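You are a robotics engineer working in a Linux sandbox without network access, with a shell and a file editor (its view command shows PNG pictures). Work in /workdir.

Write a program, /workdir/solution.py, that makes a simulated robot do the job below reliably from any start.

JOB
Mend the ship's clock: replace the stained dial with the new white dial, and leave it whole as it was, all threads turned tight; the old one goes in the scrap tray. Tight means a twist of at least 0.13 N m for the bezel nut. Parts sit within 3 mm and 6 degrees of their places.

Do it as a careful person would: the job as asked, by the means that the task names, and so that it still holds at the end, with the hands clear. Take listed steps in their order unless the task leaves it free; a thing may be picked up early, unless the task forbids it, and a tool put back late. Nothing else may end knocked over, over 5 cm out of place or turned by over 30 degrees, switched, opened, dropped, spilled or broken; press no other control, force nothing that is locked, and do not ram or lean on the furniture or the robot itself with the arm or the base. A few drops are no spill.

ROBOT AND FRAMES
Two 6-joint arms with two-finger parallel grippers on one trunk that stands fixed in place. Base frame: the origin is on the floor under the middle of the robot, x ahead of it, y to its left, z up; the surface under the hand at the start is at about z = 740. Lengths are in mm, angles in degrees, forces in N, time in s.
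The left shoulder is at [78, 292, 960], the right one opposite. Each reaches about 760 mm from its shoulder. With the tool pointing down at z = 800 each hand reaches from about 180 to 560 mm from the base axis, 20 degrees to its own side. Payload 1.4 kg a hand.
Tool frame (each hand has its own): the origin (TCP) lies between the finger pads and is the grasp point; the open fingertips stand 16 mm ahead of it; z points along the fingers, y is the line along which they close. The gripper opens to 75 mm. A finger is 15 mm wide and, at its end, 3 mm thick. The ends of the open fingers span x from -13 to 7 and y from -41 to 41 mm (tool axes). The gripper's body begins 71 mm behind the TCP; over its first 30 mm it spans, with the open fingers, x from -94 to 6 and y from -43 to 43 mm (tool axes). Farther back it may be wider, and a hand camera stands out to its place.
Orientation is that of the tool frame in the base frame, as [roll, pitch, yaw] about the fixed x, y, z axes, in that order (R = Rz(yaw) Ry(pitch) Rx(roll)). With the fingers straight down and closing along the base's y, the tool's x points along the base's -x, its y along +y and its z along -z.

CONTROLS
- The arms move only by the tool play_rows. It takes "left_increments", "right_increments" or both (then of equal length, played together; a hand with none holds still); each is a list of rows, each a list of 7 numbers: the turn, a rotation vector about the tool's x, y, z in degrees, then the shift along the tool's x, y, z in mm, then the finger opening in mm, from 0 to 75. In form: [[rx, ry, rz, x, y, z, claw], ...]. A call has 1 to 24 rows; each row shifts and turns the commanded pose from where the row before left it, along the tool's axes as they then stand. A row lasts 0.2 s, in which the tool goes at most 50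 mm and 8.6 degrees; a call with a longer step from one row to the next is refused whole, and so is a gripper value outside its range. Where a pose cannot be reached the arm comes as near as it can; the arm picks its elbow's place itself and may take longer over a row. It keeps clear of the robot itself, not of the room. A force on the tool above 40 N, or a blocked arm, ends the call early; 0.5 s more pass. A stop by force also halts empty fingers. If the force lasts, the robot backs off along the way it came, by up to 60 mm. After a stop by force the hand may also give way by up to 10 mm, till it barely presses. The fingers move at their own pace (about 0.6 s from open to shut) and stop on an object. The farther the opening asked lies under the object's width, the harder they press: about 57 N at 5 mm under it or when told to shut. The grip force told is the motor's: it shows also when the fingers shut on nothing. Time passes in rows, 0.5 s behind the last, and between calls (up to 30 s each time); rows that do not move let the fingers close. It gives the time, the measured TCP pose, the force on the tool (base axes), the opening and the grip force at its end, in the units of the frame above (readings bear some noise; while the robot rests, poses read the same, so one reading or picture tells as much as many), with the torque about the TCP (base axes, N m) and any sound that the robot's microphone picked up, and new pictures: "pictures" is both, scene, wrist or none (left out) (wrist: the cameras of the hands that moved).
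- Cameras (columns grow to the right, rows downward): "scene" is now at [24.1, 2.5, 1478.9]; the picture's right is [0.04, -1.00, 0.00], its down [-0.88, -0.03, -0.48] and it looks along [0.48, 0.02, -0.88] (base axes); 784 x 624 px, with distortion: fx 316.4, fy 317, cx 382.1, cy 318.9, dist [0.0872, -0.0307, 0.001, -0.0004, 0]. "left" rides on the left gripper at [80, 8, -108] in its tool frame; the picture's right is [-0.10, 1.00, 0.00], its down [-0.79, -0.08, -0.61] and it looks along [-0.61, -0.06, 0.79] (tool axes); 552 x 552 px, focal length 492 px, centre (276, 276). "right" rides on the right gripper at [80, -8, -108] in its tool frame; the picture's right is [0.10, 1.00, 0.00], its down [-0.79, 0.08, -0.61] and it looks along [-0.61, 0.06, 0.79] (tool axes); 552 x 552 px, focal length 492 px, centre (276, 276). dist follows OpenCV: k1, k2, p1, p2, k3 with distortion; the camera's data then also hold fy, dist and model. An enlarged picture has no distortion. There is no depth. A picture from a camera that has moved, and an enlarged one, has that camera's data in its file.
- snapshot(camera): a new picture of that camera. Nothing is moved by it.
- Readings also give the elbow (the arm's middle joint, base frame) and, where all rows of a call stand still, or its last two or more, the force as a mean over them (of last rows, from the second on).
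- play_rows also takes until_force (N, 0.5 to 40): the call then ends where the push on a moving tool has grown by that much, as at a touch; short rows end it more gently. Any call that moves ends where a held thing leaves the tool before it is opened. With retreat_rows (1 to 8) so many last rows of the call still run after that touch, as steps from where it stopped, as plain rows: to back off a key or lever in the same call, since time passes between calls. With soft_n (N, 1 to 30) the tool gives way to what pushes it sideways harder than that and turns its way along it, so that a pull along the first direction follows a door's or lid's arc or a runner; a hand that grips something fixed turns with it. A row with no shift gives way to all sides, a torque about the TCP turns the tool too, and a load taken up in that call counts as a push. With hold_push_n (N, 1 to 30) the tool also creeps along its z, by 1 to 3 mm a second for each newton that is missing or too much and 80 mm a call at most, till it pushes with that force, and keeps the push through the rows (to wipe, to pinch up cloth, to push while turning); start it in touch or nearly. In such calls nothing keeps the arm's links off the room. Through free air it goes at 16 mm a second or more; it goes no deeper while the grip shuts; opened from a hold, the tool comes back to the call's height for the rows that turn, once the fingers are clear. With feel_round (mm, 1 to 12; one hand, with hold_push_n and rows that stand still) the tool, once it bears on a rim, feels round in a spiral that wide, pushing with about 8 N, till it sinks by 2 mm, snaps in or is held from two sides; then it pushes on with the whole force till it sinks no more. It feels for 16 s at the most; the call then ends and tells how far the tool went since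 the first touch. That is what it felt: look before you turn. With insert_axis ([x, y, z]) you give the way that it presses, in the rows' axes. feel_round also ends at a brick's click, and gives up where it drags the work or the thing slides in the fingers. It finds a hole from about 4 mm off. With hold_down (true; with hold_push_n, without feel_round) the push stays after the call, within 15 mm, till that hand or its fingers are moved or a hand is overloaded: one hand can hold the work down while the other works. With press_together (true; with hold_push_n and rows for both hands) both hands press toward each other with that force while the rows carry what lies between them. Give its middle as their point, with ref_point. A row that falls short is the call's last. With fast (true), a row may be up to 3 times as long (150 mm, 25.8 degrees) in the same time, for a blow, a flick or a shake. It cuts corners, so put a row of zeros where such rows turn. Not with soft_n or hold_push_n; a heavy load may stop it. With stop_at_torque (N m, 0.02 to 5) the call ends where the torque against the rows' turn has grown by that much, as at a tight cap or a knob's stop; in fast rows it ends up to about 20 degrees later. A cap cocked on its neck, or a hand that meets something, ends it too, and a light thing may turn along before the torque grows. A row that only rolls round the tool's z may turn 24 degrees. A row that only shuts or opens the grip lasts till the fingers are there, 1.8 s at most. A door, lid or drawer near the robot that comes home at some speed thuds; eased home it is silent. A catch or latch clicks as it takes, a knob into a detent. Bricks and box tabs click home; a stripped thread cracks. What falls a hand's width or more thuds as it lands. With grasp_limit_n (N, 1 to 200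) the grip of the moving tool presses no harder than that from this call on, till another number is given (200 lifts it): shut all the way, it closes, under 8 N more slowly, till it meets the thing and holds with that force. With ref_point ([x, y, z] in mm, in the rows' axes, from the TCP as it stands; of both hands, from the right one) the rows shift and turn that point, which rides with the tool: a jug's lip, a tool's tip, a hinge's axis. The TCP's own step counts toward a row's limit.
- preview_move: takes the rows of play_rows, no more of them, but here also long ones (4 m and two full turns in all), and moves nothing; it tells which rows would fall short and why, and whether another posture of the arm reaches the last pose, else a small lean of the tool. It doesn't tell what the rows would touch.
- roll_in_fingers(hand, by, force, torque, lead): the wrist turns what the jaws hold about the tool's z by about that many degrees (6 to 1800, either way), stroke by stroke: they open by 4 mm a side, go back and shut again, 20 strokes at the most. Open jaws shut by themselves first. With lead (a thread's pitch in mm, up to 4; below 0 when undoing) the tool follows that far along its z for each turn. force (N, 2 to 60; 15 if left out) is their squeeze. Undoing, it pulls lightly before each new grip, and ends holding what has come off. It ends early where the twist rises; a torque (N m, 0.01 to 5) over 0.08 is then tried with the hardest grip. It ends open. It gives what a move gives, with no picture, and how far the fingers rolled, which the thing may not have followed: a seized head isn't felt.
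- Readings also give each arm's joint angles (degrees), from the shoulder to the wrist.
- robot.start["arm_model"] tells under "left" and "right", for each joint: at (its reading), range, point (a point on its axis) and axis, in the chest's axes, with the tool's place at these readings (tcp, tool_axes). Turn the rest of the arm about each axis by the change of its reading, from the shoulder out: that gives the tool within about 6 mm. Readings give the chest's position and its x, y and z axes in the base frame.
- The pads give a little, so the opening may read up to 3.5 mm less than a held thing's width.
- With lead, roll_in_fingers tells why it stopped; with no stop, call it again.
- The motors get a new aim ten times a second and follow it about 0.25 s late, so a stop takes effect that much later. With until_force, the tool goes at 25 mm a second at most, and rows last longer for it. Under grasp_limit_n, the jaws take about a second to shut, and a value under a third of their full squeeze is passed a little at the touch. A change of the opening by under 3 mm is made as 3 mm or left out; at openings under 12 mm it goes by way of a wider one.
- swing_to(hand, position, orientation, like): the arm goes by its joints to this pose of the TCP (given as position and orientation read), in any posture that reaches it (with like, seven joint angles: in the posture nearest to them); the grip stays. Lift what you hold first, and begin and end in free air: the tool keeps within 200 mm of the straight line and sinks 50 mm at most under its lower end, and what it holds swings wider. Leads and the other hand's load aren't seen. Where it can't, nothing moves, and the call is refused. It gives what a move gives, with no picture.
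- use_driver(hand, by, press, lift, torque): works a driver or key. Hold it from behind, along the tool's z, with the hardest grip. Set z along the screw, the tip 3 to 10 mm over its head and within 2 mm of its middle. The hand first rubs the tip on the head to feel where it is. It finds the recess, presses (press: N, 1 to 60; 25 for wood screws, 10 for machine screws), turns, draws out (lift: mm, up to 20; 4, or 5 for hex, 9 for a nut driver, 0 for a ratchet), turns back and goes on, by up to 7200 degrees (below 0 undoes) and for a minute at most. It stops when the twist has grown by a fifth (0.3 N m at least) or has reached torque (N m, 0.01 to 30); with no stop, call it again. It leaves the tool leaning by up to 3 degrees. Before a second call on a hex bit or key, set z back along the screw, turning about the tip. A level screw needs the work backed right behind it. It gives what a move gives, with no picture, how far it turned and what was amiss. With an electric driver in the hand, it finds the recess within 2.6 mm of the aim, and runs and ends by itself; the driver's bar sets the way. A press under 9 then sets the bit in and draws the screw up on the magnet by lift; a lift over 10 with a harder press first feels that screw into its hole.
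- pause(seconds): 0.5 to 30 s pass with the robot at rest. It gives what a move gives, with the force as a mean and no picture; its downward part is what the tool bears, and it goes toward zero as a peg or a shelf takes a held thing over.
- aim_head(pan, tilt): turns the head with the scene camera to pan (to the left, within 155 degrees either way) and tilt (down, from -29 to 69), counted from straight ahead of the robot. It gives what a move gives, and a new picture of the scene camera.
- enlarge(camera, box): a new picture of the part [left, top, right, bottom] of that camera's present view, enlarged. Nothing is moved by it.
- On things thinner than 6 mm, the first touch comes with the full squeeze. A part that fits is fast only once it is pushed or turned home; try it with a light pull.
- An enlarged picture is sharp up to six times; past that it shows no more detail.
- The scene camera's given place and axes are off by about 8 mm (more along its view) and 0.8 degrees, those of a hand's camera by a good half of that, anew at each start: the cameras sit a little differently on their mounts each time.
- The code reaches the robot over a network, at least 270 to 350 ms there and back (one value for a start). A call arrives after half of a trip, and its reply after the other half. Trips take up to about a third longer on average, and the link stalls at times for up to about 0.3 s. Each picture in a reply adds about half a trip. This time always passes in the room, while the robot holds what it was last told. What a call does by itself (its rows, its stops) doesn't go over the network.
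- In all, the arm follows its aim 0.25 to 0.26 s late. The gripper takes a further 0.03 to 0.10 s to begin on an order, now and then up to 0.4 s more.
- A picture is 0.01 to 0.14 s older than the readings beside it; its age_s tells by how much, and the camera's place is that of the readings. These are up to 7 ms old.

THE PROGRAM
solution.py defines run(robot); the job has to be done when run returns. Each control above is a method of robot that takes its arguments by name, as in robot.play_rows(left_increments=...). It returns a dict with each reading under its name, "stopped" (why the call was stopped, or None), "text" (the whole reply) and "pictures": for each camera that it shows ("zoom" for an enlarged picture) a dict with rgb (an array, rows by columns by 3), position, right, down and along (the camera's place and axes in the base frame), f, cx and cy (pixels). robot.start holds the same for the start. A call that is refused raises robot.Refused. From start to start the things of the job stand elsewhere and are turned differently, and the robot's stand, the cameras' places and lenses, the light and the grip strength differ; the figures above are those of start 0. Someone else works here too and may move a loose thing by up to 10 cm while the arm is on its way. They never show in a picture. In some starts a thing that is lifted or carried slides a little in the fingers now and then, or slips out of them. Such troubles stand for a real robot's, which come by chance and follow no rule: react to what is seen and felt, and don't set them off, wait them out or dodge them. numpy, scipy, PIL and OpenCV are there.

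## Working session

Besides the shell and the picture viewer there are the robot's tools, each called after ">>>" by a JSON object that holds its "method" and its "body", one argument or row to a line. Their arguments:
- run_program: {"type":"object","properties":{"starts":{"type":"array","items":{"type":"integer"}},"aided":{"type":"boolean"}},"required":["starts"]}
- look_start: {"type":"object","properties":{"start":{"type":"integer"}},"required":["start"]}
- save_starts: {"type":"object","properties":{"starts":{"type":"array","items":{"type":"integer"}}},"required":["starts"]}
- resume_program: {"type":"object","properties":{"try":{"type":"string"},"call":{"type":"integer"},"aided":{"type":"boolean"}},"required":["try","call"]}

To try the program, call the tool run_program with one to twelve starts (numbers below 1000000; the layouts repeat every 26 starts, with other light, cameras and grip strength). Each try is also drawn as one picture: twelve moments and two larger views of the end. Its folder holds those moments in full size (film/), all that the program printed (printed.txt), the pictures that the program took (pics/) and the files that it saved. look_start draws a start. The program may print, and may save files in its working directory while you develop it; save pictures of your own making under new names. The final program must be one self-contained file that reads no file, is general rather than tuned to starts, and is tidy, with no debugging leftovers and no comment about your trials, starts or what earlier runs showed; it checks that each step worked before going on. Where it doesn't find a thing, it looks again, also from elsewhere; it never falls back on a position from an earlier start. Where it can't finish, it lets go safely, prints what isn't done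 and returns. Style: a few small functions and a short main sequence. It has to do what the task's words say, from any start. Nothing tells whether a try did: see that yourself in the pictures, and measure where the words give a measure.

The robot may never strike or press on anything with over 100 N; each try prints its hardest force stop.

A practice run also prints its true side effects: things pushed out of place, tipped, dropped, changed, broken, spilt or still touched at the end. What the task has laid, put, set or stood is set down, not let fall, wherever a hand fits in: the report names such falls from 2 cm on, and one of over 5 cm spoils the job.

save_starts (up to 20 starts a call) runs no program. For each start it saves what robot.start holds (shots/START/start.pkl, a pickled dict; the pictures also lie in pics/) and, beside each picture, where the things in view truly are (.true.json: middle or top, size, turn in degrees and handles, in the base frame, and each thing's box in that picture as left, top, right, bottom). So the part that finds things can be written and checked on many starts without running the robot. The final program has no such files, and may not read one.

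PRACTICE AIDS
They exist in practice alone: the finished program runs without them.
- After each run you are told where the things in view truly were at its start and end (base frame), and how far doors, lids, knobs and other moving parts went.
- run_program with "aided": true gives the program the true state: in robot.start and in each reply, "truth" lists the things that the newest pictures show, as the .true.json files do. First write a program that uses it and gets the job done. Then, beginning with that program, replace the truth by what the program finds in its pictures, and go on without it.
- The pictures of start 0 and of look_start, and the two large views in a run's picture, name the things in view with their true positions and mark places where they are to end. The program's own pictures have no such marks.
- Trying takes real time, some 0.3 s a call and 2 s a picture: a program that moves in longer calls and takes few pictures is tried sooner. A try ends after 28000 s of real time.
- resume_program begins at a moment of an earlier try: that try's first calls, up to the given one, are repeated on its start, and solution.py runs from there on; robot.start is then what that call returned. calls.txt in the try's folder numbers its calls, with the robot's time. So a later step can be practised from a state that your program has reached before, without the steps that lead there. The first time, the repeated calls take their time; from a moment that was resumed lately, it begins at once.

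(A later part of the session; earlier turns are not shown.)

```bash
cd /workdir && cp src_040/d_arm.py src/d_arm.py && wc -l src/*.py && diff -r src_040 src; sed -n 1,345p src/f_job.py
```

```text
   83 src/a_geom.py
  122 src/b_shapes.py
  134 src/c_vision.py
  289 src/d_arm.py
   68 src/e_table.py
  611 src/f_job.py
  130 src/g_nut.py
  182 src/h_main.py
 1619 total
diff -r src_040/f_job.py src/f_job.py
187c187
<                 view.cover(rim, 8)
---
>                 view.cover(rim, 35 if other in self.nuts and span > 25 else 8)
251c251,252
<         usual = usual[0] * (self.in_sight(arm.pose() @ arm.mount, part, usual[1]) > 0.4), usual[1]
---
>         printed = part.small and self.table.hit_by(usual[1][None, :3, 3])  # a leaflet shows such parts too
>         usual = usual[0] * (not printed and self.in_sight(arm.pose() @ arm.mount, part, usual[1]) > 0.4), usual[1]
diff -r src_040/g_nut.py src/g_nut.py
28,31c28,34
<     def level(self):
<         """Aim higher or lower from now on, if the hand has left its height."""
<         miss = apply(self.tool(0, -self.sag) - self.arm.pose(), (0, 0, TIP))[2]
<         self.sag = np.clip(self.sag + 0.5 * miss, -8, 8)
---
>     def keep_on(self, heading):
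>         """After a stroke: make up for the hand's sag; if a finger has passed outside the nut, come down round it anew."""
>         miss = apply(self.tool(0, -self.sag) - self.arm.pose(), (0, 0, TIP))
>         self.sag = np.clip(self.sag + 0.5 * miss[2], -8, 8)
>         if norm(miss[:2]) > 12:
>             self.arm.part_from(self.nut.opening)
>             self.approach(heading)
83c86
<             self.level()
---
>             self.keep_on(self.ends[0])
96c99
<             self.level()
---
>             self.keep_on(self.ends[1])
# ---------------------------------------------------------------- the parts

FACE = 45.5  # the height of the dial's face in the clock
PITCH, THREAD = 0.8, 5.0  # of a stud; above its thread it ends in a plain tip
BACK, FORE = -31, 37  # the hand can lean this far before its body, or its camera, meets the table


class Part:
    """A loose thing. Its pose is None while it sits at home in the clock."""

    def __init__(self, name, shape, size, period, home=None, rise=0, width=0, grips=(), marks=((0, 0, 0),), slack=2.5, falls=()):
        self.name, self.shape, self.size, self.home = name, shape, size, home
        self.period = period  # it looks the same when turned by this angle
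        self.small = size < 45  # then a picture does not tell its distance well
        self.rise = rise  # this far over its home it meets the studs or the arbor
        self.width = width
        self.places = grips  # for the fingertips: x, y, z, heading
        self.marks, self.slack = np.array(marks), slack  # it is led by the first mark, and down when all are within slack
        self.rests = [shape.grounded(frame(turn=(0, dip, 0)) @ frame(turn=(roll, 0, 0))) for roll, dip in falls]
        self.astray = False  # it has fallen, and does not stand upright on the table
        self.out = 0.0  # a nut stands this far up its thread
        self.misses = 0
        self.pose = self.arm = self.held = None

    def tumbled(self):
        return self.small and self.astray and tilt_of(self.pose) > 35

    def hemmed_in(self):
        return self.small and self.astray and not self.tumbled()

    @property
    def opening(self):
        return self.width + (7 if self.hemmed_in() else 11)

    def grips(self, lean):
        if self.tumbled():
            tools = self.across(self.pose, lean)
        elif self.hemmed_in():
            tools = (tips_at(self.pose[:3, 3] + (*polar(ahead, heading), 1 + abs(lean) / 12), heading, lean)
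                     for heading in range(0, 360, 15) for ahead in (0, 3, -2))
        else:
            return [tips_at((x, y, z + abs(lean) / 12), heading, lean) for x, y, z, heading in self.places]
        return [inv(self.pose) @ tool for tool in tools]

    def across(self, pose, lean):
        """Tool poses across a tumbled part. Leaning right back, the hand faces the end that is to come up."""
        ground, overturned = self.shape.lowest(pose), tilt_of(pose) > 160
        offsets = (0, 15, 165, 180, 195, 345) if overturned and self.period else range(0, 360, 15)
        for offset in [0] if lean == BACK and (self.period or not overturned) else offsets:
            heading = bearing(pose[:2, 0 if overturned else 2]) + offset
            waist = apply(pose, (0, 0, 5.5 + 3.5 * abs(np.cos(np.radians(offset)))))
            ahead = max(1, waist[2] - ground - 3) * np.tan(np.radians(lean))
            yield tips_at((*(waist[:2] + polar(ahead, heading)), ground + abs(lean) / 12), heading, lean)

    def turns(self, steps, pose=np.eye(4)):
        """The turns to try in a search, so many steps either way at the most."""
        step, period = max(2, 150 / self.size), 360 if self.small and 35 < tilt_of(pose) < 160 else self.period
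        steps = min(steps, round(period / 2 / step))
        return step * np.arange(-steps, steps + 1)

    def height(self, pose):
        """How far it stands over its home, at the most, in a pose counted from there."""
        return (apply(pose, self.marks) - self.marks)[:, 2].max()

    def sits(self, pose):
        """Whether it is down, square and level, in a pose counted from its home."""
        return self.height(pose) < self.slack + 0.5 and abs(yaw_of(pose)) < 4 and (self.small or tilt_of(pose) < 1.3)

    def gripped(self):
        play = self.width - 4 if self.small and self.astray else min(3, 0.6 * self.width)
        return self.arm is not None and abs(self.arm.width - self.width) < play


def make_parts():
    by_rim = [(*polar(46.5, a), 3.5, a + side) for a in range(0, 360, 10) if abs(a - 90) > 15 for side in (-90, 90)]
    by_wall = [(*polar(56.7, a + side * off), 26, a + side * (off + 90)) for a in POST_ANGLES for side in (-1, 1) for off in (30, 45)]
    by_hub, by_knurl = [(0, 0, 0, a) for a in (0, 170, 180, 190)], [(0, 0, 0, a) for a in range(0, 360, 20)]
    rim, blade = [(*polar(48, a), 0) for a in range(0, 360, 90)], [(0, 0, 0), (25, 0, 0)]
    hand_falls = [(0, 0), (0, -14), (0, 15), (180, 0), (90, 7), (-90, 7), (90, -15), (-90, -15)]
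    nut_falls = [(0, 0), (53, 0), (90, 0), (180, 0)]
    return ([Part(name, DIAL, 52, 0, up(44), 18, 3, by_rim, [(0, 0, 0), *rim], 2.3) for name in ('stained dial', 'white dial')]
            + [Part('hour hand', HOUR, 30, 360, flat(0, 0, 47, 145), 15, 12, by_hub, blade, 4.5, hand_falls),
               Part('minute hand', MINUTE, 41, 360, flat(0, 0, 56, 30), 6, 12, by_hub, blade, 3.5, hand_falls),
               Part('bezel', BEZEL, 80, 120, up(44), 16, 6.5, by_wall, [(0, 0, 26), *rim], 3)]
            + [Part('bezel nut', NUT, 10, 0, flat(*post, 76), 5, 19, by_knurl, falls=nut_falls) for post in POSTS])


class Bench:
    """The clock, its parts and the tray, and the ways to handle them."""

    def __init__(self, robot):
        self.robot, self.arms = robot, [Arm(robot, side) for side in ('left', 'right')]
        self.parts, self.tray = make_parts(), Part('scrap tray', TRAY, 105, 90)
        self.old, self.new, self.hour, self.minute, self.bezel, *self.nuts = self.parts
        self.hands = [self.hour, self.minute]
        self.clock, self.table, self.berth, self.clutter = up(TABLE), None, None, None
        self.correction = np.eye(4)  # of the scene camera's place

    # ------------------------------------------------------------ knowing where things are

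    def pose(self, part):
        return self.clock @ up(part.out) @ part.home if part.pose is None else part.pose

    def outline(self):
        """The clock as it now stands; loose parts close to it hide its edges."""
        shape = CASE
        for part in self.parts:
            if part.pose is None:
                shape += part.shape.placed(up(part.out) @ part.home)
            elif norm((part.pose - self.clock)[:3, 3]) < 140:
                shape = shape.behind(part.shape.placed(up(2) @ inv(self.clock) @ part.pose))
        return shape

    def loose(self, but=None):
        return [part for part in (*self.parts, self.tray) if part.pose is not None and part is not but]

    def handiest(self, pose):
        return sorted(self.arms, key=lambda arm: abs(norm(arm.base - pose[:2, 3]) - 330))

    def retire(self, but=None):
        """Take the arms out of the way."""
        for arm in self.arms:
            rest = tips_at((280, 370 * np.sign(arm.base[1]), 975), 0)
            if arm.adrift or (arm is not but and norm(arm.pose()[:3, 3] - rest[:3, 3]) > 40):
                arm.travel(rest)
            if arm.adrift:
                arm.agree()

    def survey(self):
        self.retire()
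        self.table = Survey(self.robot, self.correction)
        return self.table

    def begin(self, pan, tilt):
        """Find the things, and fit both arms to one place of the clock."""
        self.retire()
        self.robot.aim_head(pan=pan, tilt=tilt)
        self.correction, self.new.pose = np.eye(4), np.eye(4)
        table = self.survey()
        clock = table.find(self.outline(), table.disc(table.brass, 80, 120), range(0, 360, 8), 45)
        blades = np.vstack([apply(hand.home, np.linspace((8, 0, 1), (28, 0, 1))) for hand in self.hands])
        self.clock = max((clock @ flat(0, 0, 0, a) for a in (0, 120, 240)), key=lambda T: table.blueness(apply(T, blades)))
        looks = [(arm, self.meet(arm, (8, 2)), arm.pose()) for arm in self.handiest(clock)]
        self.clock = self.clock @ frame(*np.split(unframe(inv(self.clock) @ looks[0][1]) / 2, 2))
        for arm, place, tool in looks:
            arm.offset = arm.offset + arm.inverse(self.clock @ inv(place) @ tool)[0] - arm.inverse(tool)[0]
        self.correction = frame(self.clock[:3, 3] - clock[:3, 3])
        table = self.survey()
        self.tray.pose = table.find(TRAY, table.disc(table.red, 65, 110), range(0, 90, 10), 20)
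        self.new.pose = table.find(DIAL, table.disc(table.white & ~table.leaflets, 40, 56), [0], 15)
        self.clutter = (margin_of(~table.things) < 10) & ~near(self.tray.pose, 120) & ~near(self.new.pose, 70)
        self.berth = next(self.plans(self.bezel, self.spots(self.bezel)), None)

    def meet(self, arm, loose):
        """Look at the clock from above, however far off the arm's readings are; if it is gone, find it anew."""
        place, wrist = self.clock, [(0,) * 6 + (i, j, k) for i in (-3, 0, 3) for j in (-3, 0, 3) for k in (-3, 3)]
        for turn in (0, 0, 30, -30):
            self.retire(arm)
            arm.claw, heading = 75, arm.outward(place[:, 3]) + turn
            arm.travel(arm.aloft(tips_at((*(place[:2, 3] - polar(60, heading)), SAFE), heading, 5)))
            if arm.find_mount() > 0.8:
                quality, clock, offset = arm.sight(arm.look(), self.outline(), place, loose, 2, 45, wrist, 4)
                if quality > 0.6:
                    self.clock, arm.offset = clock, offset
                    return clock
            place, loose = self.survey().find(self.outline(), self.clock, range(-48, 49, 8), 130), (8, 3)
        raise Trouble('the clock is not in sight')

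    def watch(self, arm):
        """Look at the clock; if the fit is poor, try whether it has slid or turned."""
        view, shape = arm.look(), self.outline()
        best = arm.sight(view, shape, self.clock)
        if best[0] < 0.8:
            variants = [(a, 0, 0, 0, sag, 0, -sag) for a in range(-24, 25, 4) for sag in (-1, 0, 1)]
            moved = arm.sight(view, shape, self.clock, (5, 5), 0.5, 20, variants, 3)
            best = moved if moved[0] > best[0] + 0.04 else best
        if best[0] < 0.52:
            raise Trouble('the clock is not in its place')
        _, self.clock, arm.offset = best

    def view_of(self, arm, part, guess, span, others=()):
        """A picture of what lies near guess, in which these other parts are covered, and so are nuts near a small one."""
        view = arm.look(apply(guess, part.shape.middle), 2.2 * (part.size + span))
        for other in (*self.nuts * part.small, *others):
            rim = apply(inv(arm.pose() @ arm.mount) @ self.pose(other), other.shape.edges[:, :3])
            if other is not part and rim[:, 2].min() > 50:
                view.cover(rim, 35 if other in self.nuts and span > 25 else 8)
        if part in self.hands:
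            view.keep(view.colour[..., 2] < -0.25)  # blue
        if part is self.tray:
            view.keep(view.colour[..., 1] > 0.7)  # red
        return view

    def found(self, arm, part, view, pose, widest):
        """Take note of a fitted pose; the new dial's turn is read from its face."""
        if part is self.new:
            pose = pose @ flat(0, 0, 0, dial_turn(view, inv(arm.pose() @ arm.mount) @ pose, widest))
        part.pose = pose

    def spy(self, arm, part, span):
        """Look at a loose thing that lies as it did."""
        guess = part.pose if part.astray else flat(*part.pose[:2, 3], TABLE, yaw_of(part.pose))
        view, turns = self.view_of(arm, part, guess, span), part.turns(99 if span > 10 else 6, guess)
        loose = (span, 6 if guess[2, 3] < TABLE + 30 else 1 if part.small else 3, 3 if part.astray else 1, 60)
        quality, pose = arm.find(view, part, guess, loose, span, turns, (-5, 0, 5, 10) if len(turns) < 20 else (-3, 4))
        if quality < 0.55:
            raise Trouble(f'the {part.name} is not in its place')
        self.found(arm, part, view, pose, 180 if span > 10 else 10)

    def off_middle(self, pose):
        """How far a pose lies from the middle of the clock, or of the bezel if that is nearer."""
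        return min(norm((pose - T)[:2, 3]) for T in (self.clock, self.pose(self.bezel)))

    def in_sight(self, eye, part, pose):
        """The share of a part at this pose that nothing hides from a camera."""
        rays = np.linspace(apply(up(5) @ pose, part.shape.edges[::9, :3]), eye[:3, 3], 200)
        return 1 - self.obstacles(part).holds(rays, 0).any(0).mean()

    def landings(self, arm, part, view, place):
        """Fits of a part that has tumbled near a place, or has fallen onto something there."""
        eye = arm.pose() @ arm.mount
        if part.small:
            tops = [self.pose(self.bezel) @ up(23.5)] + [self.clock @ up(FACE)] * (self.bezel.pose is not None)
            floors = [0] + [top[2, 3] - TABLE for top in tops if norm((top - place)[:2, 3]) < 110]
            lies = [(floor, rest) for floor in floors for rest in part.rests if floor or rest[2, 0] < 0.1]  # a rim can prop a blade
            for floor, rest in lies[1:]:
                quality, pose = arm.find(view, part, up(floor) @ place @ rest, (45, 6, 5, 60), 45, part.turns(99, rest))
                sight, sunk = (eye - pose)[:3, 3], floor and max(0, TABLE + floor - part.shape.lowest(pose))
                pose = frame(sight * sunk / sight[2]) @ pose
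                borne = self.off_middle(pose) < 58 if floor else not self.table.hit_by(pose[None, :3, 3])
                if borne and self.in_sight(eye, part, pose) > 0.4:
                    yield quality, pose
        elif part is not self.tray and self.obstacles(part).holds(apply(place, (0, 0, 5)), 85):
            shifts = [(0, 0)] + [polar(35, a) for a in range(0, 360, 60)]
            for shift, height in product(shifts, (15, 55) if self.off_middle(place) < 130 else (15,)):
                pose = frame((*shift, height)) @ place
                pose = arm.find(view, part, pose, (45, 30, 30, 1), 25, (0,), range(-21, 29, 7), range(-36, 37, 6))[1]
                pose = arm.find(view, part, pose, (8, 8, 8, 1), 6, (0,), range(-6, 7, 3), range(-8, 9, 4))[1]
                quality, pose = arm.find(view, part, pose, (5, 5, 3, 60), 5, part.turns(99))
                sight, edges = (inv(pose) @ eye)[:3, 3], part.shape.edges[::4, :3]
                underside = apply(pose, np.vstack([edges * (share, share, 0) for share in (0.4, 0.7, 1)]))
                if sight[2] > 0.4 * norm(sight) and self.obstacles(part).holds(np.linspace(underside, underside - (0, 0, 12), 5), 8).any():
                    yield quality, pose

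    def spot(self, arm, part, place):
        """Look for a thing that may lie anyhow near a place; returns how well it fits, or 0 if it is not there."""
        place = flat(*place[:2, 3], TABLE, yaw_of(part.pose))
        twins = [other for pair in (self.hands, (self.old, self.new)) for other in pair if part in pair]
        view = self.view_of(arm, part, up(20) @ place, 55, twins)
        usual = arm.find(view, part, place, (45, 6, 1, 60), 45, part.turns(99), (0,) if part.small else (-5, 0, 5, 10))
        printed = part.small and self.table.hit_by(usual[1][None, :3, 3])  # a leaflet shows such parts too
        usual = usual[0] * (not printed and self.in_sight(arm.pose() @ arm.mount, part, usual[1]) > 0.4), usual[1]
        others = [(quality - 0.07, pose) for quality, pose in self.landings(arm, part, view, place)] if usual[0] < 0.78 else []
        quality, pose = max([usual] + others, key=lambda result: result[0])
        if quality > 0.55:
            self.found(arm, part, view, pose, 180)
            part.astray = pose is not usual[1] and (tilt_of(pose) > 5 or pose[2, 3] > TABLE + 12)
        return quality * (quality > 0.55)

    def gauge(self, arm, part):
        """Look at a part that lies in the clock; returns its pose counted from its home, or None if it is not there."""
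        home = self.clock @ part.home
        view = self.view_of(arm, part, home, 8)
        quality, pose = arm.find(view, part, home, (1, 4, 1.5, 20), 4, part.turns(6), (0, 3, 6, 9))
        if quality < 0.55 or norm(pose[:2, 3] - home[:2, 3]) > 4:
            return None
        self.found(arm, part, view, pose, 20)
        off, part.pose, part.astray = inv(home) @ part.pose, None, False
        part.out = float(np.clip(off[2, 3], 0, THREAD)) if part in self.nuts else 0.0
        return off

    def inspect(self, part):
        """Look at how a part sits in the fingers; if the fit is poor, try whether it has slid or tilted."""
        arm = part.arm
        guess = arm.pose() @ part.held
        view = self.view_of(arm, part, guess, 8)
        loose, heights = ((2, 0.1, 1.5, 12), (0,)) if part.small else ((2, 1.5, 4, 6), (0, -3, 3))
        quality, pose = arm.find(view, part, guess, loose, 6, part.turns(6, guess), heights)
        if quality < 0.55:
            slid = arm.find(view, part, guess, (4, 3, 8, 12), 10, part.turns(2), (-8, -4, 0, 4), range(-12, 13, 6))
            quality, pose = slid if slid[0] > quality + 0.1 else (quality, pose)
        if not part.gripped() or (quality < 0.45 and not part.tumbled()):
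            raise Trouble(f'the {part.name} is not in the fingers')
        self.found(arm, part, view, pose, 20)
        part.held = inv(arm.pose()) @ part.pose

    def visit(self, part, place):
        """Bring a hand to where its camera has the freest view of a place, and spot a thing from there."""
        load = next((other for other in self.parts if other.arm), None)
        aside, stands = frame((0, 1.3 * load.held[1, 3] if load else 0, 0)), []
        spread = [flat(*(place[:2, 3] + polar(25, a)), TABLE) for a in (0, 90, 180, 270)]
        for turn, arm in product((0, 45, -45, 80, -80), [load.arm] if load else self.handiest(place)):
            heading = arm.outward(place[:, 3]) + turn
            tool = arm.aloft(tips_at((*(place[:2, 3] - polar(40, heading)), SAFE), heading, 10) @ aside)
            if arm.room(tool) > 1 and not self.table.hit_by(apply(tool, hand_points(75))):
                seen = np.mean([self.in_sight(tool @ arm.mount, part, T) for T in spread]) if part.small else 1
                stands.append((seen - 0.01 * len(stands), arm, tool))
        if not stands:
            return 0
        _, arm, tool = max(stands, key=lambda stand: stand[0])
        self.retire(arm)
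        arm.claw = 0 if load else 75
        arm.travel(tool)
        return self.spot(arm, part, place)

    def strays(self, part, last):
        """The places near a lost part's last one where the scene camera sees something unknown."""
        known = sum((near(other.pose, other.size + 12) for other in self.loose(part)), self.clutter | near(self.clock, 85))
        places = [flat(*PLAN[blob].mean(0)) for blob in blobs(self.survey().things & ~known & near(last, 300))
                  if part.small or blob.sum() * CELL ** 2 > 1200]
        yield from sorted(places, key=lambda place: norm((place - last)[:2, 3]))[:4]

    def in_clock(self, part):
        """Look for a part at its home; tells whether it is there."""
        arm = self.handiest(self.clock)[0]
        self.meet(arm, (3, 3))
        arm.travel(arm.aloft(tips_at(apply(self.clock @ part.home, (0, 0, 0)), arm.outward(self.clock[:, 3]), 5)))
        self.watch(arm)
        return self.gauge(arm, part) is not None

    def search(self, part):
        """Look for a thing at its home, where it last was, on the clock, where the scene camera sees something, and round about.

        Other edges can pass for a fallen part, so a weak fit of one counts only if there is no better.
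        """
        last = part.pose = self.pose(part)
        off, best = norm((last - self.clock)[:2, 3]), (0, last, part.astray)
        if off < 85 and self.in_clock(part):
            return True
        round_about = [frame((*polar(radius, a), 0)) @ last for radius in (80, 150) for a in range(0, 360, 4800 // radius)]
        for place in chain([last], [self.clock] * bool(off < 130), self.strays(part, last), round_about):
            quality = self.visit(part, place)
            if quality > 0.66 * part.astray:
                return True
            best = max(best, (quality, part.pose, part.astray), key=lambda find: find[0])
        quality, part.pose, part.astray = best
        return quality > 0

    def seek(self, part):
        if not self.search(part):
            raise Trouble(f'the {part.name} is lost')

    # ------------------------------------------------------------ planning

    def obstacles(self, part):
```

```bash
cd /workdir && sed -n 345,611p src/f_job.py
```

```text
    def obstacles(self, part):
        others = [other.shape.placed(self.pose(other)) for other in (*self.parts, self.tray) if other is not part]
        return sum(others, CASE.placed(self.clock))

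    def allows(self, arm, part, tool, spare):
        """Whether the arm can bring its hand to this pose from above, with something to spare."""
        points = apply(tool, hand_points(part.opening))
        return (not self.obstacles(part).holds(points, 1.5 + spare / 4).any() and not self.table.hit_by(points)
                and min(arm.room(tool), arm.room(up(part.rise + 20) @ tool)) > max(1, spare))

    def plans(self, part, goals):
        """Arms, grips and goals (from goals(arm, grip)) that serve to take a part from where it is to there; the best first."""
        def cost(arm, grip):
            return strain(arm, start @ grip) + 300 * abs(grip[2, 1]) * norm(grip[:2, 1])  # a grip askew is a poor one
        start = self.pose(part)
        for spare in (12, 3, -3):
            leans = (BACK, 0, 16, 26, 34) if part.tumbled() else (0, 8, 16, 24, 32)
            for lean in leans + (-14, -28) * (spare < 12 and part.pose is not None):
                for arm, grip in sorted(product(self.arms, part.grips(lean)), key=lambda option: cost(*option)):
                    if self.allows(arm, part, start @ grip, spare):
                        suitable = (goal for goal in goals(arm, grip) if self.allows(arm, part, goal @ grip, spare))
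                        yield from ((arm, grip, goal) for goal in islice(suitable, 1))

    def destination(self, part, goals):
        """One of the goals that suits the grip in which a part is held."""
        arm, grip = part.arm, inv(part.held)
        for spare in (12, 1):
            for goal in goals(arm, grip):
                if self.allows(arm, part, goal @ grip, spare):
                    return goal
        raise Trouble(f'there is no place for the {part.name}')

    def spots(self, part, turn_up=False):
        """Goals on the free mat near the clock, for a tumbled part as it lies or turned up. The bezel's berth is kept free."""
        taken = [(self.clock, 82)] + [(other.pose, min(other.size, 80)) for other in self.loose(part)]
        if self.berth and self.bezel.pose is None and part is not self.bezel:
            taken.append((self.berth[2], 90))
        start = self.pose(part)
        things = self.table.things & ~near(start, part.size + 20 if part.pose is not None else 0)
        room = margin_of((PLAN[..., 0] > 170) & ~sum((near(*circle) for circle in taken), things))[::4, ::4] - part.size
        fits = (room > min(6, 68 - part.size)) & (margin_of(self.table.area)[::4, ::4] > 25)
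        places, lack = PLAN[::4, ::4][fits], np.maximum(0, 30 - room[fits])
        ways = sum(share * norm(places[:, :2] - T[:2, 3], axis=1) for share, T in ((0.6, self.clock), (0.4, start)))
        costs = ways + 12 * lack + 3 * np.maximum(0, 310 - places[:, 0])

        def goals(arm, grip):
            lie, reach, tried = np.eye(4), norm(places[:, :2] - arm.base, axis=1), []
            if part.tumbled():
                tool = part.pose @ grip
                if turn_up and tilt_of(tool) > 158:
                    return
                swing = turn_up * min(tilt_of(part.pose), 180 - tilt_of(tool) + FORE)
                lie = part.shape.grounded(tool @ frame(turn=(0, -swing, 0)) @ inv(grip))
            for place in places[np.argsort(costs + 5 * np.maximum(0, abs(reach - 360) - 80))]:
                if len(tried) < (20 if part.small else 8) and all(norm(place - other) > 35 for other in tried):
                    tried.append(place)
                    yield from (goal for goal in turned(flat(*place) @ lie, arm, grip) if self.suits(arm, part, goal))
        return goals

    def suits(self, arm, part, goal):
        """Whether a part is clear of all else at a goal and, if tumbled, can be taken from there to be turned up."""
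        edges = apply(goal, part.shape.edges[:, :3])
        return (edges[:, 0].min() > 175 and not self.obstacles(part).holds(edges, 8).any()
                and (tilt_of(goal) < 35 or any(self.allows(arm, part, tool, 8) for tool in part.across(goal, BACK))))

    # ------------------------------------------------------------ handling

    def close_in(self, arm, part, grip):
        """Bring the open fingers round a part, looking on the way."""
        self.retire(arm)
        arm.claw = part.opening
        arm.travel(up(part.rise + 20) @ self.pose(part) @ grip)
        for span in (25, 5):
            if part.pose is None or (part.small and norm((part.pose - self.clock)[:2, 3]) < 60):
                self.watch(arm)
            if part.pose is not None:
                self.spy(arm, part, span)
            (arm.ease if span > 5 else arm.line_up)(up(14) @ self.pose(part) @ grip)
        for height in (6, 0):
            arm.ease(up(height) @ self.pose(part) @ grip)

    def take(self, arm, part, grip):
        """Close the fingers on a part. Beside a small one they first feel for the ground, which tells its height."""
        on_top = part is self.minute and norm((self.pose(part) - self.pose(self.hour))[:2, 3]) < 8
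        for _ in range(3):
            self.close_in(arm, part, up(4 * on_top) @ grip)
            place = self.pose(part).copy()
            if not on_top or (arm.pose() - place @ grip)[2, 3] > 2:  # any lower, the fingers would take the hour hand too
                break
        if part.small and not on_top:
            error = arm.touch_down() - (part.shape.lowest(place) if part.tumbled() else place[2, 3])
            if error > (11 if part.astray else 6):
                raise Trouble(f'the fingers do not get down beside the {part.name}')
            place[2, 3] += max(error, -4 if part.hemmed_in() else -99) + 1.5 * (part.pose is None)
        arm.grip(0)
        part.arm, part.held = arm, inv(arm.pose()) @ place
        part.held[1, 3] = inv(grip)[1, 3]
        if not part.gripped():
            raise Trouble(f'the fingers have missed the {part.name}')

    def pry(self, hand):
        """Lever a hand loose, for a pull would lift the clock: the fingertips stand on the dial, and their flanks hold the hub."""
        def merit(arm, grip):
            tool = up(-25) @ self.pose(hand) @ grip
            return min(15, arm.room(tool)), -strain(arm, tool)
        behind, headings = (17, range(14, 81, 22)) if hand is self.minute else (9, range(-80, 81, 20))
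        grips = [tips_at((*polar(-behind, a), FACE - hand.home[2, 3]), a) for a in headings]
        arm, grip = max(product(self.arms, grips), key=lambda option: merit(*option))
        self.close_in(arm, hand, grip)
        arm.touch_down()
        arm.grip(0)
        start, heel = arm.pose(), frame((7, 0, TIP))
        for angle in range(0, 13, 2):
            arm.move(up(-25) @ start @ heel @ frame(turn=(0, -angle, 0)) @ inv(heel), 8)
            if unframe(inv(start) @ arm.pose())[4] < -4:
                break
        arm.grip(hand.opening)
        arm.part_from(hand.opening)

    def lift(self, part):
        """Draw a part up, too lightly for the clock to come with it; where it sticks, the wrist swings."""
        arm, start, gained = part.arm, part.arm.pose(), 0
        for count in range(5):
            upright = frame(turn=0.7 * unframe(inv(arm.pose()) @ start)[3:])
            arm.toward(up(gained + 22) @ start @ upright, 5)
            arm.weave(SPIRAL if count else STILL[:1])
            arm.go()
            gained = arm.pose()[2, 3] - start[2, 3]
            if gained > part.rise + 4:
                part.pose = arm.pose() @ part.held
                return
        arm.move(start, 5)
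        raise Trouble(f'the {part.name} does not come up')

    def release(self, part):
        arm, part.arm = part.arm, None
        part.pose = arm.pose() @ part.held
        arm.part_from(part.opening)

    def set_down(self, part, goal):
        part.arm.toward(up(12) @ goal @ inv(part.held), 8)
        part.arm.move(up(-10) @ goal @ inv(part.held), 3)
        self.release(part)

    def lay(self, part, goal):
        """Carry a part to goal and set it down there."""
        arm = part.arm
        arm.travel(up(30) @ goal @ inv(part.held))
        self.inspect(part)
        self.set_down(part, goal)
        if part.astray:
            self.seek(part)
        else:
            self.spy(arm, part, 8)

    def height(self, part):
        """How far a held part stands over its home."""
        return part.height(inv(self.clock @ up(part.out) @ part.home) @ part.arm.pose() @ part.held)

    def guide(self, part, pose, swings):
        """Ease a held part to a pose, and look where it and the clock then are."""
        part.arm.ease(pose @ inv(part.held), apply(part.held, part.marks[0]), swings)
        self.inspect(part)
        self.watch(part.arm)

    def hover(self, part, goal):
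        """Bring a held part just over the studs or the arbor, and line it up with goal (clock frame)."""
        part.arm.travel(self.clock @ up(part.rise + 20) @ goal @ inv(part.held))
        self.inspect(part)
        self.watch(part.arm)
        for gap in (11, 5, 2.5):
            self.guide(part, self.clock @ up(part.rise + gap) @ goal, SPIRAL)

    def lower(self, part, goal, swings):
        """Let a hovering part down with a light push, so that it finds its way; tells whether it has gone home.

        A push on leaning fingers drives them on sideways, so these take smaller steps and are drawn back.
        """
        push, lean = 0, part.small * part.arm.pose()[:2, 2]  # push: by so many mm the aim lies deeper than the part has come
        while push < 12 and self.height(part) > part.slack:
            before = self.height(part)
            depth = min(9 - 11 * norm(lean), before + 3, 14 - push)
            back = -1.5 * lean * max(0, depth - max(0, before - part.rise)) * (before > part.rise - 1.5)
            aim = self.clock @ up(before) @ goal if push < 4 or norm(lean) > 0.2 else part.pose
            self.guide(part, frame((*back, -depth)) @ aim, swings)
            push = max(0, push + depth - before + self.height(part))
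            if norm((self.clock @ goal - part.pose)[:2, 3]) > (4 if self.height(part) < part.rise - 2 else 8):
                return False
        askew = part in self.hands and abs(yaw_of(inv(self.clock @ goal) @ part.pose)) > 3
        return self.height(part) <= (8 if part is self.bezel else part.slack) and not askew

    def press(self, arm):
        """Push harder and harder, till something snaps; then ease off."""
        for force in [3] * 11 + [10]:
            if 'snap' in arm.heard or not arm.push(force):
                break
        arm.move(up(-6) @ arm.pose(), 6)

    def seat(self, part, goal):
        """Set a held part into the clock, at goal in its frame."""
        arm = part.arm
        for swings in 2 * ROSETTES:
            arm.heard = ''
            self.hover(part, goal)
            if self.lower(part, goal, swings):
                break
            self.lift(part)
        else:
            raise Trouble(f'the {part.name} does not go home')
        if part in self.hands:
            self.press(arm)
        self.release(part)
        self.watch(arm)
        off = self.gauge(arm, part)
        if off is None or not (part in self.nuts or part.sits(off)):
            raise Trouble(f'the {part.name} does not sit right')
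        if part in self.hands and 'snap' not in arm.heard.split('pop')[-1]:
            raise Trouble(f'the {part.name} has not snapped on')

    def carry(self, part, goals):
        """Take a part up, with a grip that suits one of the goals; after each miss with the next best."""
        plans = list(islice(self.plans(part, goals), part.misses + 1))
        if not plans:
            raise Trouble(f'no grip serves for the {part.name}')
        arm, grip, _ = plans[-1]
        part.misses += 1
        if part in self.hands and part.pose is None:
            self.pry(part)
        self.take(arm, part, grip)
        self.lift(part)
        self.inspect(part)
        part.misses = 0

    def let_go(self):
        """Set down what is held, and take the hands up out of the work."""
        for part in self.parts:
            if part.gripped() and part.pose is not None:
                try:
                    if self.height(part) < part.rise + 10:
                        self.lift(part)
                    goal = self.destination(part, self.spots(part))
                    part.arm.travel(up(30) @ goal @ inv(part.held))
                    self.set_down(part, goal)
                except Trouble:
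                    pass
            if part.arm:
                part.pose, part.arm = part.arm.pose() @ part.held, None
        for arm in self.arms:
            if arm.pose()[2, 3] < SAFE:
                arm.toward(arm.pose(), 12)
                arm.wait(2)
                arm.wait(3, max(arm.claw, min(75, arm.width + 11)))
                arm.toward(up(25) @ arm.pose(), 8)
                arm.play(grasp_limit_n=200)


def strain(arm, tool):
    """How awkward a pose is for an arm."""
    return abs(wrap(heading_of(tool) - arm.outward(tool[:, 3]))) + max(0, norm(tool[:2, 3] - arm.base) - 400)


def turned(place, arm, grip):
    """A pose turned about the upright so that a grip faces outward from the arm, and then more and more across."""
    outward = arm.outward(place[:, 3]) - heading_of(place @ grip)
    return [flat(*place[:3, 3], outward + roll) @ attitude(place) for roll in (0, 30, -30, 60, -60, 88, -88)]
```

```bash
cd /workdir && cat src/g_nut.py src/h_main.py
```

```text
# ---------------------------------------------------------------- the nuts

HOLD = 6.0  # the fingertips are aimed this far over the foot of a nut that they turn


class Thread:
    """A nut on its stud, and the strokes of the hand that turns it. Way 1 undoes it, way -1 does it up."""

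    def __init__(self, bench, nut):
        self.bench, self.nut, self.sag = bench, nut, 0
        place, best = bench.clock @ nut.home, -99
        for lean in (0, 6, 10, 15, 20, 26, 32):
            for arm in bench.handiest(place):
                run = []
                for heading in arm.outward(place[:, 3]) + np.arange(-112, 113, 4) if 228 - 3 * lean > best else ():
                    tool = tips_at(apply(place, (0, 0, HOLD)), heading, lean)
                    run = run + [heading] if bench.allows(arm, nut, tool, 2) else []
                    if len(run) > 15 and 4 * len(run) - 3 * lean > best:
                        best, self.arm, self.lean, self.ends = 4 * len(run) - 3 * lean, arm, lean, (run[0], run[-1])
        if best == -99:
            raise Trouble('a nut is out of reach')
        self.span = self.ends[1] - self.ends[0]

    def tool(self, heading, height=0):
        height += self.nut.out + HOLD + self.lean / 15 + self.sag
        return tips_at(apply(self.bench.clock @ self.nut.home, (0, 0, height)), heading, self.lean)

    def keep_on(self, heading):
        """After a stroke: make up for the hand's sag; if a finger has passed outside the nut, come down round it anew."""
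        miss = apply(self.tool(0, -self.sag) - self.arm.pose(), (0, 0, TIP))
        self.sag = np.clip(self.sag + 0.5 * miss[2], -8, 8)
        if norm(miss[:2]) > 12:
            self.arm.part_from(self.nut.opening)
            self.approach(heading)

    def arc(self, way, height, pace):
        headings = np.linspace(*self.ends[::way], int(self.span / pace) + 2)[1:]
        self.arm.along([self.tool(heading, height) for heading in headings] + [self.tool(headings[-1])])

    def turn(self, way):
        """Grip and turn. A nut near the end of its thread is held down and turned slowly."""
        height, pace = (-4, 12) if self.nut.out > THREAD - 1 else (0, 23)
        self.nut.out = float(np.clip(self.nut.out + way * PITCH * self.span / 360, 0, THREAD))
        self.arm.wait(1, 0)
        self.arc(way, height, pace)

    def back(self, way):
        self.arm.wait(1, self.nut.opening)
        self.arc(-way, 3, 23)

    def approach(self, heading):
        bench, arm = self.bench, self.arm
        bench.retire(arm)
        arm.claw = self.nut.opening
        arm.travel(self.tool(heading, 28))
        for heights in ((14,), (6, 0)):
            bench.watch(arm)
            for height in heights:
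                arm.ease(self.tool(heading, height))
        self.sag = 0.6 * ((arm.aim - arm.read)[2, 3] + 2)

    def comes_off(self, heading):
        """Pull lightly at the gripped nut."""
        arm = self.arm
        arm.go(fast=True)
        before = arm.pose()
        arm.along(self.tool(heading, height) for height in (5, 10, 13, 13))
        arm.go()
        if arm.pose()[2, 3] - before[2, 3] > 4:
            self.nut.arm, self.nut.held = arm, inv(before) @ self.bench.pose(self.nut)
            return True
        arm.along([self.tool(heading)])
        return False

    def undo(self):
        arm = self.arm
        self.approach(self.ends[0])
        for count in range(int(360 * 12 / self.span)):
            self.turn(1)
            if self.nut.out == THREAD and self.comes_off(self.ends[1]):
                return
            self.back(1)
            arm.go(fast=True)
            if count % 4 == 0:
                self.bench.watch(arm)
            self.keep_on(self.ends[0])
        raise Trouble('a nut does not come off')

    def do_up(self):
        arm = self.arm
        self.approach(self.ends[1])
        for count in range(int(360 * 12 / self.span)):
            self.turn(-1)
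            self.back(-1)
            if not arm.play(fast=True, grasp_limit_n=30, stop_at_torque=0.14) and self.tighten():
                return self.verify()
            if count % 4 == 0:
                self.bench.watch(arm)
            self.keep_on(self.ends[1])
        raise Trouble('a nut does not come tight')

    def rewind(self):
        """Open, and turn back from wherever a stroke has stopped."""
        arm, (last, first) = self.arm, self.ends
        arm.wait(1, self.nut.opening)
        here = last + (heading_of(arm.pose()) - last + 20) % 360 - 20
        arm.along(self.tool(heading) for heading in np.linspace(here, first, 11))
        arm.go(fast=True, grasp_limit_n=200)

    def tighten(self):
        """Take a fresh grip and turn slowly; tells whether the nut has come tight."""
        arm, (last, first) = self.arm, self.ends
        self.rewind()
        arm.grip(0)
        arm.along(self.tool(heading) for heading in np.arange(first, max(last, first - 110), -5))
        tight = not arm.play(stop_at_torque=0.25) and 'torque' in str(arm.reply['stopped'])
        self.rewind()
        return tight

    def verify(self):
        """See that the tight nut is down on the bezel."""
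        bench, arm, nut = self.bench, self.arm, self.nut
        arm.move(up(25) @ arm.pose(), 8)
        nut.out = 0.0
        bench.watch(arm)
        if bench.gauge(arm, nut) is None or nut.out > 3:
            raise Trouble('a nut is not down on the bezel')
        nut.out = 0.0


# ---------------------------------------------------------------- the steps of the job

def put_aside(bench, part, goals=None):
    bench.carry(part, goals or bench.spots(part))
    bench.lay(part, bench.destination(part, goals or bench.spots(part)))


def set_right(bench, part):
    """Bring a part that has fallen to stand on the mat. A tumbled one is taken leaning back and set down leaning forward."""
    for _ in range(6):
        if not part.astray:
            return
        goals = bench.spots(part, turn_up=True)
        put_aside(bench, part, goals if part.tumbled() and any(bench.plans(part, goals)) else None)
    raise Trouble(f'the {part.name} does not stand upright')


def face_up(bench, bezel):
    """Turn the bezel over if it lies on its glass: lifted lightly by a lug, it swivels and is laid over like a page."""
    twin = Part('bezel', UPTURNED, 80, 120, rise=20, width=18)
    course = [(71, 0), (71, 132)] + [(60 - x, z) for z, x in polar(130, np.arange(0, 79, 6)).T]
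    courses = [[tips_at((*polar(x, a), z), a) for x, z in course] for a in POST_ANGLES]

    def ways(pose):
        return ((arm, tools) for arm, tools in product(bench.arms, courses)
                if all(bench.allows(arm, bezel, pose @ tool, 1) for tool in tools[::3]))
    for _ in range(5):
        twin.pose = bezel.pose
        if bench.visit(twin, bezel.pose) < bench.visit(bezel, bezel.pose) + 0.03 or twin.astray:
            return
        arm, tools = next(ways(twin.pose), (None, None))
        if arm is None:
            spots = bench.spots(bezel)
            put_aside(bench, bezel, lambda arm, grip: (goal for goal in spots(arm, grip) if any(ways(goal))))
            continue
        bench.close_in(arm, twin, tools[0])
        arm.touch_down()
        arm.grip(0, grasp_limit_n=14)
        for tool in tools[1:]:
            arm.toward(twin.pose @ tool, 8)
        arm.play()
        arm.part_from(twin.opening)
        arm.grip(twin.opening, grasp_limit_n=200)
        bench.seek(bezel)
    raise Trouble('the bezel lies on its glass')


def unscrew(bench, nut):
    if nut.pose is None:
        Thread(bench, nut).undo()
        bench.lift(nut)
        bench.inspect(nut)
        bench.lay(nut, bench.destination(nut, bench.spots(nut)))


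def unstack(bench, hour, minute):
    """Take the minute hand off the hour hand, when the two have come off together."""
    for _ in range(4):
        hour.pose = flat(*minute.pose[:2, 3], TABLE, yaw_of(minute.pose @ inv(minute.home) @ hour.home))
        put_aside(bench, minute)
        if bench.visit(hour, hour.pose):
            return
    raise Trouble('the hour hand is not in its place')


def take_off(bench, part):
    if part is bench.hour and part.pose is None and not bench.in_clock(part):
        unstack(bench, *bench.hands)
    if part.pose is None:
        put_aside(bench, part)


def scrap(bench, dial):
    def goals(arm, grip):
        return turned(up(4) @ bench.tray.pose, arm, grip)

    def in_tray():
        return abs((inv(bench.tray.pose) @ bench.pose(dial))[:2, 3]).max() < 24
    if not in_tray():
        fetch(bench, dial, goals)
        bench.seek(bench.tray)
        bench.lay(dial, bench.destination(dial, goals))
    bench.seek(bench.tray)
    if not in_tray():
        raise Trouble('the stained dial is not in the tray')


def fetch(bench, part, goals):
    """Take a part up for one of the goals; if no grip serves, by way of another place on the mat."""
    for _ in range(3):
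        if any(bench.plans(part, goals)):
            break
        part.astray = part.pose is not None
        put_aside(bench, part)
        set_right(bench, part)
    bench.carry(part, goals)


def install(bench, part):
    if part is bench.new and part.pose is not None:
        bench.seek(part)
    if part in bench.hands and part.pose is None:  # it has to be gripped anew from the mat, clear of the dial
        put_aside(bench, part)
    fetch(bench, part, lambda arm, grip: [bench.clock @ part.home])
    bench.seat(part, part.home)


def screw_on(bench, nut):
    def goals(arm, grip):
        return turned(bench.clock @ up(THREAD) @ nut.home, arm, grip)
    if nut.pose is not None:
        nut.out = THREAD
        fetch(bench, nut, goals)
        bench.seat(nut, inv(bench.clock) @ bench.destination(nut, goals))
    Thread(bench, nut).do_up()


def take_stock(bench, part):
    """Find the clock and the other loose things anew, and clear away those that crowd a part."""
    bench.meet(bench.handiest(bench.clock)[0], (3, 3))
    edges = apply(bench.pose(part), part.shape.edges[:, :3])
    for other in sorted(bench.loose(part), key=lambda other: -other.size):
        if bench.search(other) and other in bench.loose() and other not in (bench.tray, bench.old):
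            if other.shape.placed(other.pose).holds(edges, 30).any():
                put_aside(bench, other)


def attempt(bench, step, part):
    """Do a step. After a mishap, set down what is held, find the part and try again."""
    for count in range(7):
        try:
            if count:
                bench.let_go()
                if count in (2, 5):
                    take_stock(bench, part)
                bench.seek(part)
            set_right(bench, part)
            if count and part is bench.bezel and part.pose is not None:
                face_up(bench, part)
            return step(bench, part)
        except (Trouble, bench.robot.Refused) as trouble:
            print(f'{step.__name__}: {trouble}')
    raise Trouble(f'{step.__name__} has failed for the {part.name}')


def look_round(bench):
    for pan, tilt in ((0, 55), (8, 58), (-8, 52)):
        try:
            return bench.begin(pan, tilt)
        except Trouble as trouble:
            print(f'look_round: {trouble}')
    raise Trouble('the things of the job were not found')


def job(bench):
    return ([(unscrew, nut) for nut in bench.nuts] + [(take_off, part) for part in (bench.bezel, bench.minute, bench.hour)]
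            + [(scrap, bench.old)] + [(install, part) for part in (bench.new, bench.hour, bench.minute, bench.bezel)]
            + [(screw_on, nut) for nut in bench.nuts])


def withdraw(bench):
    """Let go of all, and take the hands clear."""
    for _ in range(3):
        try:
            bench.let_go()
            return bench.retire()
        except Trouble as trouble:
            print(f'withdraw: {trouble}')


def run(robot):
    bench = Bench(robot)
    steps = job(bench)
    try:
        look_round(bench)
        while steps:
            attempt(bench, *steps[0])
            del steps[0]
        print('The clock is mended.')
    except Trouble as trouble:
        print(f'{trouble}. Not done:', ', '.join(f'{step.__name__} ({part.name})' for step, part in steps))
    withdraw(bench)
```

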